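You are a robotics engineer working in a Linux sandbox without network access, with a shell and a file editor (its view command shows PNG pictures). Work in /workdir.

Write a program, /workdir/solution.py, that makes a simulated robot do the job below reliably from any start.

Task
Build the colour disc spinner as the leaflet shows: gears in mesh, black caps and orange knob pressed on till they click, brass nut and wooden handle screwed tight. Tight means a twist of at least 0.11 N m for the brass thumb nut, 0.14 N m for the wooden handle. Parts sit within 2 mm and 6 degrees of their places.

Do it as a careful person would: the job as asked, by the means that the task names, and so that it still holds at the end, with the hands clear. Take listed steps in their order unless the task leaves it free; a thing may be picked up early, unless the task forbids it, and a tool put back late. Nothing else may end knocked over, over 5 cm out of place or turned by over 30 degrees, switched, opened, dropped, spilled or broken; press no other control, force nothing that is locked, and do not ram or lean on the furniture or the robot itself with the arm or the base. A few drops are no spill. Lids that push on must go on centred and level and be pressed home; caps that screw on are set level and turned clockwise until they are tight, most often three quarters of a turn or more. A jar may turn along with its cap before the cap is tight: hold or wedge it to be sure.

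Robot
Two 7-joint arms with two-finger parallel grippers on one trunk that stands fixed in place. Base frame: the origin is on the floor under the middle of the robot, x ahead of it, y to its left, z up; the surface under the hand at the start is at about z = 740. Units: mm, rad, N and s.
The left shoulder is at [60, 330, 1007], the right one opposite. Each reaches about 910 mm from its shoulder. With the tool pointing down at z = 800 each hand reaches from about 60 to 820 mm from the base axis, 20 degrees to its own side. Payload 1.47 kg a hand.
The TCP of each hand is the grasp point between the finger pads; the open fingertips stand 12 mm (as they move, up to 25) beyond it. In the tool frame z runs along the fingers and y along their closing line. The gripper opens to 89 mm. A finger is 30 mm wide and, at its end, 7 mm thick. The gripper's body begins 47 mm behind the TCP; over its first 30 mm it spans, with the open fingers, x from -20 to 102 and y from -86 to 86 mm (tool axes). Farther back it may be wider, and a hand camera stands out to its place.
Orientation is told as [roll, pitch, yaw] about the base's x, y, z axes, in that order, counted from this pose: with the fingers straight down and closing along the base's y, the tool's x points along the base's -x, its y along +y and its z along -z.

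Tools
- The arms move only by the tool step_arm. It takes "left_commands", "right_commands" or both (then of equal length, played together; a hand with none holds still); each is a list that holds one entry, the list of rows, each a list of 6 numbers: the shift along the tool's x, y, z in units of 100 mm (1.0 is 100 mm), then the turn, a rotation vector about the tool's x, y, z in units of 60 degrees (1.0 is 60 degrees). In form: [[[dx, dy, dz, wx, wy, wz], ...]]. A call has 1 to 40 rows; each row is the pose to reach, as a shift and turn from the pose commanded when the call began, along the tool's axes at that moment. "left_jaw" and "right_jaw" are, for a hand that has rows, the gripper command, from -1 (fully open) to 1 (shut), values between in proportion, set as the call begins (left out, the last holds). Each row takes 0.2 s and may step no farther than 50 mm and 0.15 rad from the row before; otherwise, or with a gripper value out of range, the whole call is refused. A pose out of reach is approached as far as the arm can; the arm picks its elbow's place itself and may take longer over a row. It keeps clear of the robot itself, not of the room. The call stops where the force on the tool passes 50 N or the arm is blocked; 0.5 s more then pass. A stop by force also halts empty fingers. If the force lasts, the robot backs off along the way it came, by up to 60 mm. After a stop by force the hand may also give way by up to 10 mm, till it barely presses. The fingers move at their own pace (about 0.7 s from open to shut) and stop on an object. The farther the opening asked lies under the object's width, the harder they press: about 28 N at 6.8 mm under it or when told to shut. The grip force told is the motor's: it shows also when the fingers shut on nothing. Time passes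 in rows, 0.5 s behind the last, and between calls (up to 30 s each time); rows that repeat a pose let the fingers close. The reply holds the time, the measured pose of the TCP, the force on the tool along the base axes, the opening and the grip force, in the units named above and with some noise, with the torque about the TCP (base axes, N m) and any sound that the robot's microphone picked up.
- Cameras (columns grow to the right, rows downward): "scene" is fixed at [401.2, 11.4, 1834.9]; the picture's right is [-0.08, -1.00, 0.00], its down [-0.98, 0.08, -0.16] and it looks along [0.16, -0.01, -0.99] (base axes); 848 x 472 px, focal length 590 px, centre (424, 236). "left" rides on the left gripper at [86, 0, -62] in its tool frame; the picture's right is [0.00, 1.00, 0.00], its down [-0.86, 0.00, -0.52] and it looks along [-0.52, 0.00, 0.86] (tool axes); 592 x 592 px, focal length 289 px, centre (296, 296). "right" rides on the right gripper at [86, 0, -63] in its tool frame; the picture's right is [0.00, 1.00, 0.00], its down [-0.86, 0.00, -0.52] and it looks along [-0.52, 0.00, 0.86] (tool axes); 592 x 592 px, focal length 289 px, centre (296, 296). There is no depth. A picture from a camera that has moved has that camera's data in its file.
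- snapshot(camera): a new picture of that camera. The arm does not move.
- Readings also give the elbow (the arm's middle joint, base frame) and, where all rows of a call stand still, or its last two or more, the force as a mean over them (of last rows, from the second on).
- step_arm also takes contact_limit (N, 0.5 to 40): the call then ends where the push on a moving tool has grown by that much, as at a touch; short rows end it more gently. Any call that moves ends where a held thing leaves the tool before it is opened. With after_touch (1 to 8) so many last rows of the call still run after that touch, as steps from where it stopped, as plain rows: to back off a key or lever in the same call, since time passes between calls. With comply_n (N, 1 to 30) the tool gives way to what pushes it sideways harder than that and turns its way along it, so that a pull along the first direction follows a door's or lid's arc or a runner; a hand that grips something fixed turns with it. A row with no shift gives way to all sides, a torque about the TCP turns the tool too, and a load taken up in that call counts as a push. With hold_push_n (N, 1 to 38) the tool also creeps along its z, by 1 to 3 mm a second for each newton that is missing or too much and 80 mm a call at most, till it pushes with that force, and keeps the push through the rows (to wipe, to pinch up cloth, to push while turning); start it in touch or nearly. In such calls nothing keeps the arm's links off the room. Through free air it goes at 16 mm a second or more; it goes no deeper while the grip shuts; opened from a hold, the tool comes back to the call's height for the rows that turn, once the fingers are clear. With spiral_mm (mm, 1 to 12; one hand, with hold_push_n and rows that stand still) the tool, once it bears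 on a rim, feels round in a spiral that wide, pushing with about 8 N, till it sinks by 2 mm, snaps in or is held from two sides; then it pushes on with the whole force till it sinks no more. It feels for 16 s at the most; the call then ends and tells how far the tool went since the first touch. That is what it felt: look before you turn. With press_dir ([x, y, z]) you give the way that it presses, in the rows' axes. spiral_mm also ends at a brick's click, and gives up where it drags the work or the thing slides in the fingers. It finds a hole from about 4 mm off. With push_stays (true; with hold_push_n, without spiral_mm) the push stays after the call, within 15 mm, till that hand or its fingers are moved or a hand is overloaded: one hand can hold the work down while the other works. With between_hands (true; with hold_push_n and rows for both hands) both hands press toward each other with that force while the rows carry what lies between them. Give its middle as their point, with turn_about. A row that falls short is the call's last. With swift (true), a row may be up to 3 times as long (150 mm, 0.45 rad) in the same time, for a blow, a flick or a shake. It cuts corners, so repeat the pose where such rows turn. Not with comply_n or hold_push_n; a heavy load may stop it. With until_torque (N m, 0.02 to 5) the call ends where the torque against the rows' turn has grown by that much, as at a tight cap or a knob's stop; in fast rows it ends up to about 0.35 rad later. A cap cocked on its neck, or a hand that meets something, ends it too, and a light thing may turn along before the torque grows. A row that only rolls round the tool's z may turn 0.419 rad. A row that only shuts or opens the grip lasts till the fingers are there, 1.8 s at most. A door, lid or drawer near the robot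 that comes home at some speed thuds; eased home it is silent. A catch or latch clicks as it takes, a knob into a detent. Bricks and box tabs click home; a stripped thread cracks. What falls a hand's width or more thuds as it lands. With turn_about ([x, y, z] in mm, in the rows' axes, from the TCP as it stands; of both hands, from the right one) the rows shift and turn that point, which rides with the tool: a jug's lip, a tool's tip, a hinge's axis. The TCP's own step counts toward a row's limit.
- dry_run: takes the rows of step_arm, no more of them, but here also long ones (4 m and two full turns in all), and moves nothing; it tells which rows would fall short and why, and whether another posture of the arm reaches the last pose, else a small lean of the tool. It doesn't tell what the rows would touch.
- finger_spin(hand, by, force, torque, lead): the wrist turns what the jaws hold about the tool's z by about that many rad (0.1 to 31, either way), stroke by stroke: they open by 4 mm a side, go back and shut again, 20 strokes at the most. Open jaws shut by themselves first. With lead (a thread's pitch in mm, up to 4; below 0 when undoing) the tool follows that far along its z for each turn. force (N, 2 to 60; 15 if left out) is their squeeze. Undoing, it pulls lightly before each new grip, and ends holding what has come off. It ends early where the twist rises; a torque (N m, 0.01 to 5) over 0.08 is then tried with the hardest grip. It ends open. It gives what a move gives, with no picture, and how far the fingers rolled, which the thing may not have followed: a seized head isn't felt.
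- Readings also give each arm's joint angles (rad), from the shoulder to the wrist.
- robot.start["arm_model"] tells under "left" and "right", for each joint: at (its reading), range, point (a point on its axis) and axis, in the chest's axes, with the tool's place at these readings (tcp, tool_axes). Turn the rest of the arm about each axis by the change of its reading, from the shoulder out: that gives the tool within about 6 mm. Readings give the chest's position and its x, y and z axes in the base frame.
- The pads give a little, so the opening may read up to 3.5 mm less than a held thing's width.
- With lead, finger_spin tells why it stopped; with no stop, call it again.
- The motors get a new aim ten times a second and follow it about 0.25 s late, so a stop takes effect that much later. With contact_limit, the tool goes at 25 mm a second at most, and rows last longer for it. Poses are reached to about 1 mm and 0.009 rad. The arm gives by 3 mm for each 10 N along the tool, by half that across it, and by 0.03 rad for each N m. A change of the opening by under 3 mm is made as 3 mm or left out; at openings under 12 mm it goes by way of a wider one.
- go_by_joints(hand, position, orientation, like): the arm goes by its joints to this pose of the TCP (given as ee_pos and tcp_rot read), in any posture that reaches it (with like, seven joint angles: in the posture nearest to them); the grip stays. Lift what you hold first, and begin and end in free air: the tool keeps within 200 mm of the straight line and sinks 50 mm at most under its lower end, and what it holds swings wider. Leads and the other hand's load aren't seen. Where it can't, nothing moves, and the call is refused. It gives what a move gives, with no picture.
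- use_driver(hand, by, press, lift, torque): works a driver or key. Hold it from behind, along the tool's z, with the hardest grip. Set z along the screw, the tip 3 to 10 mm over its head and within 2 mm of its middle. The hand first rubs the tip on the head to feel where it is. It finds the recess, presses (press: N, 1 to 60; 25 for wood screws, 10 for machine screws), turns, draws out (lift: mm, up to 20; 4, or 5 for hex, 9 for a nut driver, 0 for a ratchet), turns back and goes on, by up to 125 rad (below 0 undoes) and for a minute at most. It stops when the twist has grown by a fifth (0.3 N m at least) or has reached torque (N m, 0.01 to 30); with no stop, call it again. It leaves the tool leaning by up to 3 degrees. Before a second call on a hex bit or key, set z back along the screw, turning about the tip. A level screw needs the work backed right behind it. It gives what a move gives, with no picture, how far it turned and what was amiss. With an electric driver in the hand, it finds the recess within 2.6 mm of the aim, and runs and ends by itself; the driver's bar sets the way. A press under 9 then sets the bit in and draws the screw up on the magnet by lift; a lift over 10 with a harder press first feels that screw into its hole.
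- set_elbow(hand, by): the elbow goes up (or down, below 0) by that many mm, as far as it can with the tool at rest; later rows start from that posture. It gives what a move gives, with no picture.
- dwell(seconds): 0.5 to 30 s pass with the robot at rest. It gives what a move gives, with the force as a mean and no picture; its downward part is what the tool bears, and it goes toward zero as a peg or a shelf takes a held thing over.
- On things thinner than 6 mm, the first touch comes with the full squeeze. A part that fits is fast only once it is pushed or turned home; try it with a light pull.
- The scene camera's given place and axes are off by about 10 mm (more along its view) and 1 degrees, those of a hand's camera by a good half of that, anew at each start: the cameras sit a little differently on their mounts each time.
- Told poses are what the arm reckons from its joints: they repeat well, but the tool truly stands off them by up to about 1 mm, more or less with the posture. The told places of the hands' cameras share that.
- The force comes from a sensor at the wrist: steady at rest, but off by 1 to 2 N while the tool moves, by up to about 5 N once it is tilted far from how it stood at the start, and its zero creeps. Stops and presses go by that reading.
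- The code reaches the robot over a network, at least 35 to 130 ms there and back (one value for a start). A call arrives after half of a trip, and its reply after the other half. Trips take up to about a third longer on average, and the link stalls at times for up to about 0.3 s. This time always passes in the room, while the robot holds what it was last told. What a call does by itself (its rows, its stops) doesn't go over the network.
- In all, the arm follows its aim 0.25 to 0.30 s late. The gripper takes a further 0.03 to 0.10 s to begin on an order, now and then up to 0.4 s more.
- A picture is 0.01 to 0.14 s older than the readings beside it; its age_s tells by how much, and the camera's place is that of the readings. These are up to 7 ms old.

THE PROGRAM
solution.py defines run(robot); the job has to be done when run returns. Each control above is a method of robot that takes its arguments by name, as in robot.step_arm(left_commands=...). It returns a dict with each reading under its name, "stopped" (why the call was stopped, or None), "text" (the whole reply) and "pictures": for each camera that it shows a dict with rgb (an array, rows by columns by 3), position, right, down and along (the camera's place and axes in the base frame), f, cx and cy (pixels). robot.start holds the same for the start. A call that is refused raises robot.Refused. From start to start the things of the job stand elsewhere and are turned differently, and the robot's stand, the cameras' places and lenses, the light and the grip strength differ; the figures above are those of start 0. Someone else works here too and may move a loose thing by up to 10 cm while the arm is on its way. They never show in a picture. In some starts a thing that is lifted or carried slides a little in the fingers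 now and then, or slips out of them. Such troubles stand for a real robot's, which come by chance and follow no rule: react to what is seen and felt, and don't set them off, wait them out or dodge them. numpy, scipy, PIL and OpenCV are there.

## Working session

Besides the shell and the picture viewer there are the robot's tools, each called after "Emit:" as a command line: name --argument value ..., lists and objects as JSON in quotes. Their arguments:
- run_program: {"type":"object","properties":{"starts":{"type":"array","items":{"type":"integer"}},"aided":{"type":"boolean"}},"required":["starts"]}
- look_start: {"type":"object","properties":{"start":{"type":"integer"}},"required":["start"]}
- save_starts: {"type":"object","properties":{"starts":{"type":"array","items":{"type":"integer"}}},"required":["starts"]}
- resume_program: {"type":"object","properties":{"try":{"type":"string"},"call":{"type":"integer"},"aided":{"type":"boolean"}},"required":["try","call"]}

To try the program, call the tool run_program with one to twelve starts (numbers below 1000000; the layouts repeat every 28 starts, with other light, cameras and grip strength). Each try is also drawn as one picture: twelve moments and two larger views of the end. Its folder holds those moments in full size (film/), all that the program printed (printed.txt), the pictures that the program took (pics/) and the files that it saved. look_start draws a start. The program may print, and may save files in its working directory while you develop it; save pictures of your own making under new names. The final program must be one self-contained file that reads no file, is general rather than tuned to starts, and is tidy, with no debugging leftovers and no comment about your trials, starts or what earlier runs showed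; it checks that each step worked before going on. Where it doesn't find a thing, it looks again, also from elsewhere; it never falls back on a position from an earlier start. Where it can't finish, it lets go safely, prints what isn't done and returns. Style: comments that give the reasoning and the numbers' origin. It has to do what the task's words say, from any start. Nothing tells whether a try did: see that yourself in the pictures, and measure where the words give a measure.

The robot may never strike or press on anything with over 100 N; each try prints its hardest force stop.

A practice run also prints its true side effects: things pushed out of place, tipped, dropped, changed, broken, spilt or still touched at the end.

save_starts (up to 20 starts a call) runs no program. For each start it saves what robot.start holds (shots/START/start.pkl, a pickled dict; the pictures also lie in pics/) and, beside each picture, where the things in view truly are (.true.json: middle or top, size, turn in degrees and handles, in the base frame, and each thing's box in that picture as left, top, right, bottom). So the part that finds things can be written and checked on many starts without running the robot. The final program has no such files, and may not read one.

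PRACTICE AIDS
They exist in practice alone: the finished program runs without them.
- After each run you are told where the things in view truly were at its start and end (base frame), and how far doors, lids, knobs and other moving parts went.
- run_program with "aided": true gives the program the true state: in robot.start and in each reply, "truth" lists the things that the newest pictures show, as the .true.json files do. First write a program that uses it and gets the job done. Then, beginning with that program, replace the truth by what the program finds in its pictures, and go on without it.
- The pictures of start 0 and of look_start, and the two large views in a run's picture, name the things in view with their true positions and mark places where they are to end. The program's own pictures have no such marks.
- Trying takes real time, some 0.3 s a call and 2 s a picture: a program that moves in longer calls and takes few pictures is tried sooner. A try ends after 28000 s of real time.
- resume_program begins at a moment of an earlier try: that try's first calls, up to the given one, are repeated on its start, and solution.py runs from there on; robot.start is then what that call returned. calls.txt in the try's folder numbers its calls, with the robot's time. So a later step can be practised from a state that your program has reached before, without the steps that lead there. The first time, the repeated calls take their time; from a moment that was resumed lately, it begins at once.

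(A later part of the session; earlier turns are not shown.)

View /workdir/tmp/s.png

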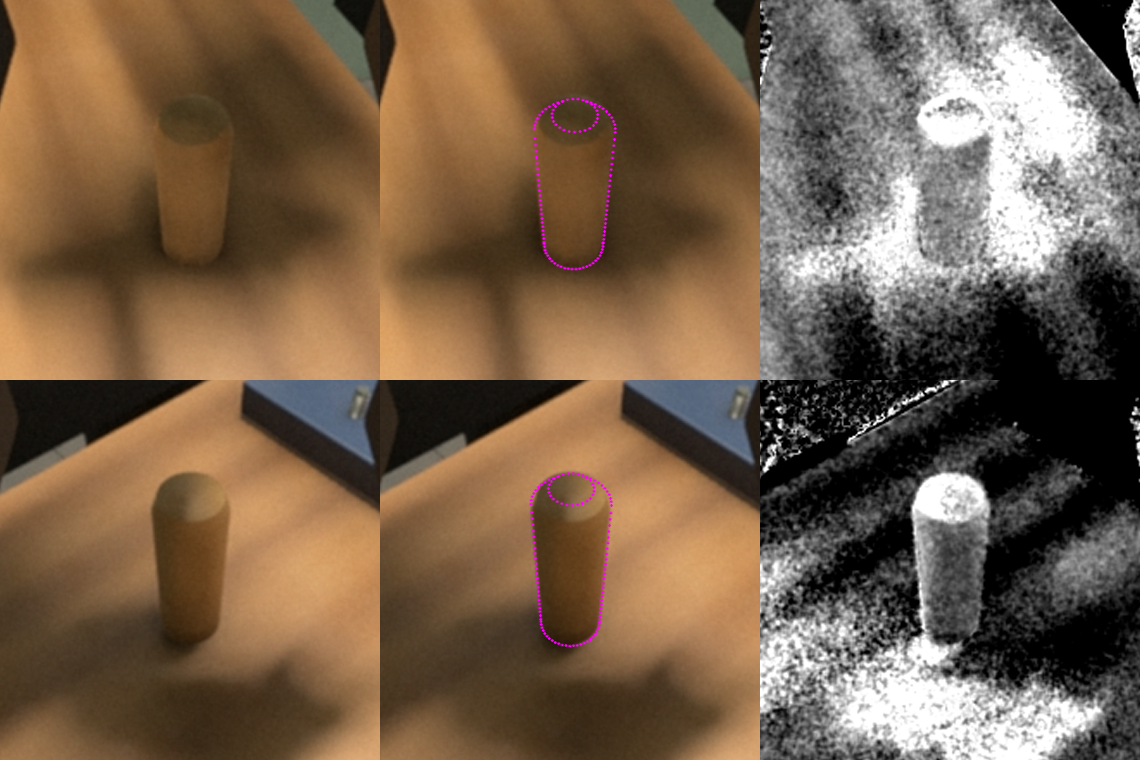

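```bash
cd /workdir && ls src dev && wc -l src/*.py && cat dev/mk.sh && cat dev/lg && ls runs | tail -30
```

```text
dev:
build.sh
data.py
debug.py
ed.py
full.py
ik.py
insp.py
lg
lib0.py
mk.sh
py
sheet.py
x2.py
x_more.py
x_motion.py
x_vis.py
xb.sh

src:
10_geometry.py
20_camera.py
30_shapes.py
35_kit.py
40_find.py
50_hand.py
55_room.py
60_grasp.py
70_bench.py
80_job.py
   111 src/10_geometry.py
   271 src/20_camera.py
   178 src/30_shapes.py
   105 src/35_kit.py
   246 src/40_find.py
   181 src/50_hand.py
    82 src/55_room.py
   155 src/60_grasp.py
   192 src/70_bench.py
   573 src/80_job.py
  2094 total
#!/bin/bash
# dev/mk.sh [extra files]: solution.py with the debug wrapper
cd /workdir; cat src/*.py dev/debug.py "$@" > solution.py; python -m py_compile solution.py
#!/bin/bash
# dev/lg run [from-regex]: the log without the calls
grep -v '^\[.*\]       ' /workdir/runs/$1/log.txt | grep -v '^        ' | cut -c1-${W:-200}
017_start3
017_start9
018_start1
019_start0
019_start1
019_start12
019_start14
019_start3
019_start9
020_start0
020_start10
020_start11
020_start19
020_start2
020_start22
020_start25
020_start4
020_start5
020_start6
020_start7
020_start8
021_start10
021_start19
021_start2
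021_start22
021_start25
021_start4
021_start5
021_start6
021_start7
```

```bash
cd /workdir && cat src/80_job.py
```

```text
# ---------------------------------------------------------------------------------------------
# The job
# ---------------------------------------------------------------------------------------------

# The leaflet's steps: the part, its pin (None: the crank pin), and the height of its underside
# over the base's when it is home.
STEPS = [(HANDLE, STUD, PLATE), (GREY, AXLE1, PLATE), (WHITE, AXLE2, PLATE), (WHITE, AXLE3, PLATE),
         (YELLOW, AXLE2, 32), (GREEN, AXLE3, 32), (RED, AXLE1, 42), (CAP, AXLE1, 63),
         (CAP, AXLE2, 63), (KNOB, None, 50.5), (DISC, AXLE3, 79.5), (NUT, AXLE3, 95)]
PIN_NAMES = {STUD: "the stud", AXLE1: "the first axle", AXLE2: "the middle axle",
             AXLE3: "the long axle", None: "the crank pin"}
# Pitch (M8 and M6 threads) and the twist to reach: some 40 % over what the task calls tight.
THREADS = {HANDLE: (1.25, 0.2), NUT: (1.0, 0.16)}
MATES = {GREEN: YELLOW, RED: YELLOW, KNOB: RED, DISC: GREEN}    # whose turn a part has to follow


def upright(grip, spot, yaw, spin=None, period=0.0):
    """The tool pose, near this yaw, that holds a part upright with its underside at a spot and,
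    if given, with the part's own yaw at spin (give or take its period)."""
    R = attitude(yaw)
    R = turn(swing(R @ grip.axis, UP)) @ R
    if spin is not None:
        R = turn(UP * wrap(spin - bearing(R @ grip.R[:, 0]), period)) @ R
    return Pose(spot - R @ grip.p, R)


class Job(Bench):
    def __init__(self, robot):
        super().__init__(robot)
        self.failed = []         # tool poses of the present step that did not work
        self.pushed = []         # where boards or the tray stood when they were pushed aside
        self.placed = None       # (hand, part, fast): let go at its pin, and not yet checked

    # ---- Taking hold and letting go ----

    def close_on(self, hand, part, pose, hold):
        """Goes down to a grasp, shuts the fingers and checks that the part is between them."""
        if hand.move(pose, step=4, contact_limit=5):
            short = norm(hand.pose.p - pose.p)
            if short > 2:
                raise Trouble(f"the fingers met something {short:.0f} mm short of the grasp")
            hand.shift(0.7 * UP)
        hand.set_gap(0)
        gap = hand.gap
        if abs(gap - hold.width) > 3.5:
            hand.set_gap(min(max(gap, hold.width) + 6, WIDE))
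            raise Trouble(f"the fingers shut to {gap:.0f} mm instead of {hold.width:.0f} mm")
        grip = hold.grip.shifted(hand.pose.local(pose.p) * (1, 0, 1))
        hand.part, hand.hold = part, Hold(grip, hold.width, hold.lean, hold.cost)
        self.things.remove(part)
        part.mounted = False

    @contextmanager
    def trying(self, pose):
        """Notes a pose at which there was trouble, so that the next try takes another."""
        try:
            yield
        except Trouble:
            self.failed.append(pose)
            raise

    def let_go(self, hand, spare=14):
        """Opens the fingers and notes the part where the hand left it."""
        part, hold = hand.part, hand.hold
        part.pose, hand.part = hand.pose @ hold.grip, None
        self.things.append(part)
        hand.set_gap(min(hold.width + spare, WIDE))
        return part

    def stand_down(self, hand, pose, floor=CRUISE):
        """Lowers what the hand carries till the table takes it, at about this pose."""
        self.fly(hand, pose.shifted(30 * UP), floor=floor)
        hand.move(pose.shifted(-8 * UP), step=2.5, contact_limit=3)
        self.check_grip(hand)
        part = self.let_go(hand)
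        self.rise(hand, (part.pose @ part.kind.shape.hull)[:, 2].max() - TABLE + 20)

    @staticmethod
    def check_grip(hand):
        if hand.lost_it:
            raise Trouble("it slipped out of the fingers")

    # ---- The base ----

    def carry_base(self):
        """Brings the base to the bare strip in front of the robot, where both hands reach it at
        any yaw. It is taken by its two short axles, which flank its middle."""
        hand = self.holder or self.take_base()
        cloud = part_cloud(BASE, Pose([0, 0, 0]))
        places = [Pose([x, 0, TABLE], turn(UP * np.pi / 2)) for x in (370, 345, 320, 295)]
        place = max(places, key=lambda p: clearance(p.shifted(60 * X + 3 * UP), cloud, self.things, 3))
        self.stand_down(hand, place @ hand.hold.grip.inverse(), floor=0)
        self.base.pose = Pose(at_height(self.base.pose.p, TABLE), turn(UP * self.base.pose.yaw))
        if not self.refit_base([hand.look()], reach=9):
            self.stale = True

    def take_base(self):
        base, width = self.base, AXLE2 - AXLE1 + 10
        # With the fingertips 43 mm up, the gripper's links pass over the long axle.
        middle = vec((AXLE1 + AXLE2) / 2, 0, 43 + pad_end(width))
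        grips = [Pose(middle, attitude(yaw)).inverse() for yaw in (np.pi / 2, -np.pi / 2)]

        def merit(hand, grip):
            pose = base.pose @ grip.inverse()
            return (100 * (hand.reaches(pose) and hand.reaches(pose.shifted(45 * UP)))
                    + clearance(pose, hand_cloud(85), self.besides(base), 25)
                    - hand.strain(pose)[0] / 50 - hand.strain(pose)[1]
                    - 10 * repeats(pose, self.failed))

        hand, grip = max(((h, g) for h in self.hands for g in grips), key=lambda way: merit(*way))
        with self.trying(base.pose @ grip.inverse()):
            self.fly(hand, (base.pose @ grip.inverse()).shifted(45 * UP), 85)
            if not self.refit_base([hand.look()], reach=6):
                self.stale = True
                raise Trouble("it isn't where it was")
            pose = base.pose @ grip.inverse()
            hand.move(pose.shifted(35 * UP))
            self.close_on(hand, base, pose, Hold(grip, width, None, 0))
        hand.shift(35 * UP, step=7)                   # clear of the boards and of what lies flat
        self.check_grip(hand)
        return hand

    # ---- Loose parts ----

    def pick(self, part):
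        """Takes a loose part in the best way there is; False if there is none."""
        hands = self.hands_for(part.middle)
        self.inspect(hands[0], part)
        for hand in hands:
            if grasp := choose_grasp(hand, part, self.things, self.failed):
                with self.trying(grasp[0]):
                    self.take(hand, part, *grasp)
                hand.shift(45 * retreat(grasp[0]), step=10)
                self.check_grip(hand)
                return True
        return False

    def take(self, hand, part, pose, hold, gap):
        back = retreat(pose)
        if part.kind.period:     # the hold doesn't say where the teeth are
            hold = Hold(pose.inverse() @ part.pose, hold.width, hold.lean, hold.cost)
        self.fly(hand, pose.shifted(45 * back), gap)
        others = in_front(self.besides(part), part.middle)
        seen = refine(part.kind, part.pose, [hand.look()], others, part.propped)
        shift = seen.middle - part.middle
        if seen.score < 0.2 or norm(shift) > 4:
            raise Trouble("it doesn't look as expected from over the grasp")
        if not part.propped:     # else one picture can't tell a shift from a rise
            pose = pose.shifted(flat(shift))
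        hand.move(pose.shifted(35 * back))
        self.close_on(hand, part, pose, hold)

    def stage(self, hand, aside=0):
        """Sets a part down on the bare table, stood up or turned, to be taken anew. The fingers
        point toward the robot's middle, which keeps the wrist off the table and off its stops.
        aside: how much farther out to put a part whose turn hasn't come."""
        kind, grip = hand.part.kind, hand.hold.grip
        R = attitude(80 * DEG * hand.side, hand.hold.lean)
        cloud = self.cloud(hand, hand.hold.width + 14)
        offset = at_height(R @ (grip @ kind.middle), (grip @ kind.shape.hull @ R[2]).min())
        spots = [vec(x, (y + aside) * hand.side, TABLE)
                 for y in (260, 310, 360) for x in (370, 325, 280)]

        def merit(spot):
            pose = Pose(spot - offset, R)
            return (min([90] + [t.distance(spot + 8 * UP) for t in self.things]) / 6
                    + clearance(pose.shifted(15 * UP), cloud, self.things, 12)
                    - 4 * repeats(pose, self.failed))

        pose = Pose(max(spots, key=merit) - offset, R)
        with self.trying(pose):
            self.stand_down(hand, pose)

    def make_room(self, part):
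        """Clears away a thing that keeps the fingers from a part, if possible one whose going
        frees it: another part is taken up, a board or the tray is pushed aside."""
        hand, hull = self.hands_for(part.middle)[0], part.pose @ part.kind.shape.hull

        def pushes(thing):
            return sum(norm(thing.pose.p - p) < 60 for p in self.pushed)

        def movable(thing):
            if thing.kind in (BOARD, TRAY):           # twice 22 mm stays under the 50 mm allowed
                return thing.outside(part.middle) > -10 and pushes(thing) < 2
            return thing.kind in KIT and not thing.mounted and choose_grasp(hand, thing, self.things)

        blockers = [t for t in self.besides(part) if t.distance(hull).min() < 25 and movable(t)]
        if not blockers:
            self.refute(part, "the fingers can't get at it")
        blocker = min(blockers, key=lambda t: (not choose_grasp(hand, part, self.besides(t)),
                                               pushes(t), t.distance(hull).min()))
        if blocker.kind not in KIT:
            self.push_away(hand, blocker, part.middle)
        elif not self.pick(blocker):
            raise Trouble(f"the {blocker.kind.name} is in the way")

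    def push_away(self, hand, slab, spot):
        """Pushes a board or the tray up to 22 mm away from a spot, with shut fingers on the edge
        that faces it."""
        local, halves = slab.pose.local(spot), slab.kind.footprint[:2]
        i = np.argmax(np.abs(local[:2]) - halves)
        out, along = slab.pose.R[:, i] * np.sign(local[i]), slab.pose.R[:, 1 - i]
        edge = slab.pose.p + out * halves[i] + UP * (slab.kind.height - 9 + pad_end(0))
        poses = [Pose(edge + out * away + along * aside, attitude(bearing(along) + yaw))
                 for aside in range(-80, 81, 10) for away in (12, 15, 18) for yaw in (0, np.pi)]

        def merit(pose):         # things count singly, as the soft cloth may have to be brushed
            room = sum(clearance(pose, hand_cloud(0), [t], 3) for t in near(self.things, edge, 200))
            swept = clearance(pose.shifted(-26 * out), hand_cloud(0), self.besides(slab), 0)
            return (room + swept / 10 - norm(pose.p - edge) / 60 - 10 * (not hand.reaches(pose))
                    - 2 * repeats(pose, self.failed))

        pose = max(poses, key=merit)
        with self.trying(pose):
            self.fly(hand, pose.shifted(45 * UP), 0)
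            if hand.move(pose, step=3, contact_limit=5) and hand.pose.p[2] > pose.p[2] + 4:
                raise Trouble(f"the fingers don't fit beside the {slab.kind.name}")
        self.pushed.append(slab.pose.p)
        self.stale = True
        # The fingers' ribs stand 14 mm from their middle.
        hand.shift(-out * ((pose.p - edge) @ out - 14 + 22), step=3, contact_limit=15)
        hand.shift(3 * out)
        self.rise(hand, CRUISE)

    # ---- Mounting ----

    def part(self, kind):
        return next(t for t in self.mounted if t.kind is kind)

    def pin(self, x):
        """The top of a pin."""
        if x is None:
            return self.part(RED).pose @ vec(CRANK, 0, 22)
        return self.base.pose @ vec(x, 0, TOP[x])

    def spin(self, kind):
        """The yaw at which a part drops into its mate; None if any will do. Gears mesh when, on
        the line between their axles, one is as far past a tooth as the other is short of a gap."""
        if kind is DISC:
            return self.part(GREEN).pose.yaw
        if kind not in (GREEN, RED):
            return None
        toward = self.base.pose.yaw + np.pi * (kind is RED)
        (mate_teeth, mate_phase), (own_teeth, own_phase) = (
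            ((24, 0), (12, np.pi / 12)) if kind is GREEN else ((12, np.pi / 12), (30, 0)))
        past = (toward - self.part(YELLOW).pose.yaw - mate_phase) * mate_teeth
        return toward + np.pi - own_phase + (past - np.pi) / own_teeth

    def over_pin(self, hand, x, z, yaw):
        kind = hand.part.kind
        return upright(hand.hold.grip, at_height(self.pin(x), z), yaw, self.spin(kind), kind.period)

    def lookout(self, hand, x, yaw):
        """A pose near a pin from which the camera sees its top past the part in the hand."""
        pose = self.over_pin(hand, x, self.pin(x)[2] + 14, yaw)
        pose = pose.shifted(-flat(pose.R[:, 0]) * min(hand.part.kind.footprint[:2]))
        while clearance(pose, self.cloud(hand), self.things, 10) < 10:
            pose = pose.shifted(5 * UP)
        return pose

    def choose_yaw(self, hand, x, z):
        """The hand's yaw that leaves the most room around a pin, with its last joint well off its
        stops. The crank is to point across the base, away from the caps and the handle; its pin
        shows best from outside, against the gear's face."""
        kind, cloud = hand.part.kind, hand_cloud(round(hand.hold.width + 10))
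        around = near(self.things, self.pin(x), 200)

        def merit(yaw):
            pose = self.over_pin(hand, x, z + 3, yaw)
            crank = (pose @ hand.hold.grip if kind is not KNOB else self.part(RED).pose).R[:, 0]
            return (clearance(pose, cloud, around, 8) - 100 * (not hand.reaches(pose))
                    - hand.strain(pose)[1] - 2 * repeats(pose, self.failed)
                    - 5 * abs(crank @ self.base.pose.R[:, 0]) * (kind is RED)
                    - 3 * angle_between(crank, pose.R[:, 0]) * (kind is KNOB))

        return max(np.arange(0, 360, 12) * DEG, key=merit)

    def refit_grip(self, hand, view):
        """Finds how the part sits in the fingers now; it can slide along the pads and turn on them.
        One picture tells distance poorly, so along the line of sight the part is taken to be where
        the grasp put it, unless it has clearly slid."""
        kind, hold = hand.part.kind, hand.hold
        held, pivot, closing = view.tool @ hold.grip, UP * (kind.grip_to - 4), view.tool.R[:, 1]
        centre = held @ pivot
        across = unit(np.cross(closing, centre - view.camera.p))
        frame = np.c_[across, closing, np.cross(across, closing)]

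        def best(starts, spread):
            return max((fit(kind.shape, pose, [view], spread, (2, 1.5, 1), 0.1, (), frame, pivot)
                        for pose in starts), key=lambda f: f.score)

        spins = [held.turned(held.axis * a * DEG) for a in ((0, -3, 3) if kind.period else (0,))]
        free = 0.05 if kind.period else 1e-3
        still = best(spins, [1, 0.2, 0.02, free, 0.004, free])
        starts = [pose.turned(closing * a * DEG, centre)
                  for a in (0, -4, 4, -8, 8, -13, 13, -19, 19) for pose in spins]
        found = search(kind.shape, starts, grid((14, 0, 12), 1) @ frame.T, [view], 4)
        slid = best(found, [2, 0.2, 2, 0.03, 0.03, 0.03])
        steady = norm(still.pose @ pivot - centre) < 1.3 and still.score > 0.7 * slid.score
        result = still if steady else slid
        if result.score > 0.25:
            hold.grip = view.tool.inverse() @ result.pose
        # After a longer slide the pads hold it poorly, and a thread has to be on the wrist's axis.
        far, askew = (1.5, 2.5 * DEG) if kind in THREADS else (3.5, 5 * DEG)
        if (result.score <= 0.25 or norm(result.pose @ pivot - centre) > far
                or angle_between(hold.grip.axis, -UP) > askew):
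            hold.give_up()
            raise Trouble("it has slid in the fingers")

    def refit_mounted(self, part, view, others, heights):
        """Fits the height and turn of a part on its pin. heights: the rises to try."""
        kind = part.kind
        pitch = TWINS.get(kind, (kind.period, 1))[0]
        spins = np.arange(-pitch / 2, pitch / 2 + 1e-6, 1.2 / kind.footprint[0])
        starts = [part.pose.turned(UP * a) for a in spins]
        found = search(kind.shape, starts, np.outer(heights, UP), [view], 2, others, kind.colours)
        spread = [0.3, 0.3, 2 if len(heights) > 1 else 0.1, 0.005, 0.005, 0.1]
        result = max((fit(kind.shape, pose, [view], spread, slack=0.1, others=others)
                      for pose in found), key=lambda f: f.score)
        result.pose = untwin(kind, result.pose, [view], others)
        return result

    def aim_at(self, hand, x, yaw):
        """Sees the part, the pin and the part's mate in one picture, so that the errors of the
        arm and the camera mostly cancel."""
        kind, expected = hand.part.kind, self.pin(x)
        self.fly(hand, self.lookout(hand, x, yaw))
        self.check_grip(hand)
        view = hand.look()
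        self.refit_grip(hand, view)
        held = [(kind.shape, view.tool @ hand.hold.grip)]
        if not self.refit_base([view], held, 4.5):
            hand.hold.give_up()
            self.stale = True
            raise Trouble("the base isn't where it was")
        if kind in MATES:
            mate = self.part(MATES[kind])
            others = in_front(self.besides(mate), mate.middle) + held
            result = self.refit_mounted(mate, view, others, [0])
            if result.score < 0.25 or kind is KNOB and not find_crank(result.pose, [view], others):
                raise Trouble(f"the {mate.kind.name} isn't seen well enough")
            mate.pose = result.pose
        if norm(self.pin(x) - expected) > 10:
            raise Trouble("its pin has moved")

    def slide_on(self, hand, x, yaw, z, near_enough):
        """Lowers the part along its pin till its underside is at z. Bores leave 0.2 mm of play and
        the arm lands 0.5 mm off, so where the part catches on an edge, the hand rubs it round in
        widening circles under a push of 4 N, which is too light to drag the base."""
        for radius in (0.6, 1.1, 1.6, 2.1, None):
            lack = (hand.pose @ hand.hold.grip).p[2] - z
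            hand.shift(-(lack + 2) * UP, step=2.5, contact_limit=3)
            height = (hand.pose @ hand.hold.grip).p[2]
            if height - z < near_enough or hand.lost_it:
                return
            if radius is None:
                raise Trouble(f"it catches {height - z:.0f} mm over its place")
            centred = self.over_pin(hand, x, height, yaw)
            twist = radius / 12 * bool(hand.part.kind.period)       # for teeth and the square
            rub = [centred.turned(UP * twist * np.sin(2 * a), self.pin(x))
                   .shifted(radius * heading(a)) for a in np.arange(13) * np.pi / 6]
            hand.play(rub + [centred], hold_push_n=4)

    def press(self, hand, clicks):
        """Presses a cap or the knob home, and tells whether it clicked. The pads hold it up to
        about 20 N; for more the shut fingers press on its top."""
        for force in (10, 15):
            if self.link.clicks == clicks:
                hand.play([hand.aim] * 7, hold_push_n=force)
        part = self.let_go(hand, 10)
        if self.link.clicks == clicks:
            top = part.pose @ (UP * part.kind.height)
            self.rise(hand, top[2] - TABLE + 12)
            hand.move(Pose(top + UP * (pad_end(0) + 6), hand.aim.R), 0)
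            hand.set_gap(0)
            hand.shift(-15 * UP, step=2, contact_limit=3)
            for force in (20, 32):
                if self.link.clicks == clicks:
                    hand.play([hand.aim] * 8, hold_push_n=force)
        return self.link.clicks > clicks

    def screw(self, hand):
        """Turns the handle or the nut clockwise, and tells whether the wrist felt the twist that
        makes it tight. A call turns it by some 18 rad, and the nut needs 37."""
        lead, torque = THREADS[hand.part.kind]
        self.things.append(hand.part)                 # the strokes end open
        hand.part = None
        for _ in range(5):
            stopped = hand.use("finger_spin", by=28, force=15, torque=torque, lead=lead)
            if "torque asked for" in stopped or "hold nothing" in stopped:
                break
        hand.set_gap(hand.hold.width + 14)
        return "torque asked for" in stopped

    def fasten(self, hand, x, seat, clicks):
        """Screws, presses or just leaves a part that is down on its pin, and goes up from it."""
        part = hand.part
        if hand.lost_it or not part.kind.bore:
            self.let_go(hand, 10)
            fast = not part.kind.bore or self.link.clicks > clicks
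        else:
            part.pose = hand.pose @ hand.hold.grip
            fast = self.screw(hand) if part.kind in THREADS else self.press(hand, clicks)
        part.pose = Pose(at_height(self.pin(x), TABLE + seat), turn(UP * part.pose.yaw))
        part.mounted, self.placed = True, (hand, part, fast)
        self.rise(hand, max(self.pin(x)[2] - TABLE + 8, seat + part.kind.height + 15))

    def mount(self, hand, x, seat):
        kind, hold, clicks = hand.part.kind, hand.hold, self.link.clicks
        hold.tries += 1
        if hold.tries > 2:       # it may be upside down, or sit askew where that doesn't show
            return hold.give_up()
        # The long axle would meet the gripper's body, 47 mm behind the TCP, before a short spacer
        # is down. That is let go a little higher, and slides the rest by itself.
        low = max(TABLE + seat, self.pin(x)[2] + 6 - 47 - hold.grip.p[2])
        yaw = self.choose_yaw(hand, x, low)
        with self.trying(self.over_pin(hand, x, low, yaw)):
            self.aim_at(hand, x, yaw)
            top, height = self.pin(x)[2], (hand.aim @ hold.grip).p[2]
            hand.move(self.over_pin(hand, x, max(height, top + 10), yaw), step=20)
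            hand.move(self.over_pin(hand, x, top + 3, yaw), step=8)
            self.check_grip(hand)
            # A thread takes hold soon after the pin's tip; a click is the last millimetre.
            self.slide_on(hand, x, yaw, low,
                          top - low - 3 if kind in THREADS else 3 if kind.bore else 2)
        return self.fasten(hand, x, seat, clicks)

    def confirm(self, x, seat):
        """Tells whether the part that was let go last is on its pin, down on its seat and fast.
        One that is there but not home is taken off again."""
        hand, part, fast = self.placed
        kind, yaw, sights = part.kind, swing_and_yaw(hand.aim.R)[1], []
        if fast and kind in (CAP, KNOB):              # it clicks nowhere but home
            self.placed = None
            return True
        for aside in (0, 100, -100):
            view = self.look_at(hand, part.middle, kind.footprint[0], yaw + aside * DEG)
            if not self.refit_base([view], reach=9):
                self.stale = True
                raise Trouble("the base isn't where it was")
            part.pose = Pose(at_height(self.pin(x), self.base.pose.p[2] + seat), part.pose.R)
            rises = np.arange(-1, self.pin(x)[2] - part.pose.p[2] + 3)
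            result = self.refit_mounted(part, view, in_front(self.besides(part), part.middle), rises)
            high = result.pose.p[2] - part.pose.p[2]
            if result.score > 0.25:
                sights.append((abs(high), result.pose))
                if abs(high) < 1.3:
                    break
        self.placed = None
        if not sights and not (fast and kind.bore):
            self.things.remove(part)
            self.stale = True
            raise Trouble(f"it isn't to be seen on {PIN_NAMES[x]}")
        high, pose = min(sights, key=lambda sight: sight[0], default=(0, part.pose))
        if fast and high < 2:
            part.pose = Pose(part.pose.p, turn(UP * pose.yaw))
            return True
        part.pose, self.placed = pose, (hand, part, fast)
        print(f"{kind.name}: it sits {high:.1f} mm high" + " and isn't fast" * (not fast))
        self.take_off(hand, part, x, seat)
        return False

    def take_off(self, hand, part, x, seat):
        """Draws a part off its pin for another try. If a light pull doesn't free it, it has taken
        hold after all, and is driven home from there."""
        grasp = choose_grasp(hand, part, self.things, self.failed)
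        if not grasp:
            raise Trouble("the fingers can't get at it")
        with self.trying(grasp[0]):
            self.take(hand, part, *grasp)
        self.placed = None
        if hand.shift(6 * UP, step=2, contact_limit=4):
            hand.shift(-10 * UP, step=2, contact_limit=3)
            self.fasten(hand, x, seat, -1)
        else:
            self.rise(hand, TOP[AXLE3] + 10)

    # ---- Going through the steps ----

    def attempt(self, name, action):
        """Repeats an action till it reports that its step is done. After any trouble the hands go
        straight up, and the next round starts from what is then known."""
        self.failed, self.refuted, troubles = [], [], 0
        for _ in range(50):
            try:
                if action():
                    return
            except Trouble as trouble:
                print(f"{name}: {trouble}")
                troubles += 1
                self.recover()
                if troubles >= 12:
                    break
        raise Trouble(f"{name} could not be done")

    def recover(self):
        for hand in self.hands:
            if hand.part and hand.lost_it:
                hand.part, self.stale = None, True
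            self.rise(hand, TOP[AXLE3] + 10)

    @property
    def holder(self):
        return next((hand for hand in self.hands if hand.part), None)

    def ready_base(self):
        """One round of work on the first step: find the base, or bring it near."""
        if self.stale and not self.holder:
            self.survey()
        elif self.holder or self.base.pose.p[0] > 400:
            self.carry_base()
        else:
            return True
        return False

    def advance(self, kind, x, seat):
        """One round of work on a step: find the part, take it, turn it the right way up, mount it
        or check it."""
        hand = self.holder
        if hand and hand.part.kind is not kind:       # it was only in the way
            hand.hold.give_up()
            self.stage(hand, aside=190)
        elif hand and hand.hold.lean is not None:
            self.stage(hand)
        elif hand:
            self.mount(hand, x, seat)
        elif self.stale or not (self.placed or self.loose(kind)):
            self.survey(None if self.placed else kind)
            if not (self.placed or self.loose(kind)):
                raise Trouble("it is nowhere to be seen")
        elif self.placed:
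            return self.confirm(x, seat)
        else:
            part = min(self.loose(kind), key=lambda t: t.middle[0])
            if not self.pick(part):
                self.make_room(part)
        return False

    def leave(self):
        """Sets down what is still held, and takes the hands away."""
        hand = self.holder
        if hand and hand.part is self.base:
            hand.shift(-(lowest(hand.aim, self.cloud(hand)) + 5) * UP, step=3, contact_limit=4)
            self.let_go(hand)
        elif hand:
            hand.hold.give_up()
            self.stage(hand)
        for hand in self.hands:
            self.rise(hand, TOP[AXLE3] + 20)
        for hand in self.hands:
            self.park(hand)


def run(robot):
    job = Job(robot)
    to_do = [("base", job.ready_base)]
    to_do += [(f"{step[0].name} on {PIN_NAMES[step[1]]}", partial(job.advance, *step))
              for step in STEPS]
    try:
        for hand in job.hands:
            hand.untwist()
        while to_do:
            job.attempt(*to_do[0])
            to_do.pop(0)
        print("The spinner is built.")
    except Trouble as trouble:
        print(f"Stopped: {trouble}. Not done: {', '.join(name for name, _ in to_do)}.")
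    try:
        job.leave()
    except Trouble as trouble:
        print(f"The hands could not be put away: {trouble}")
```

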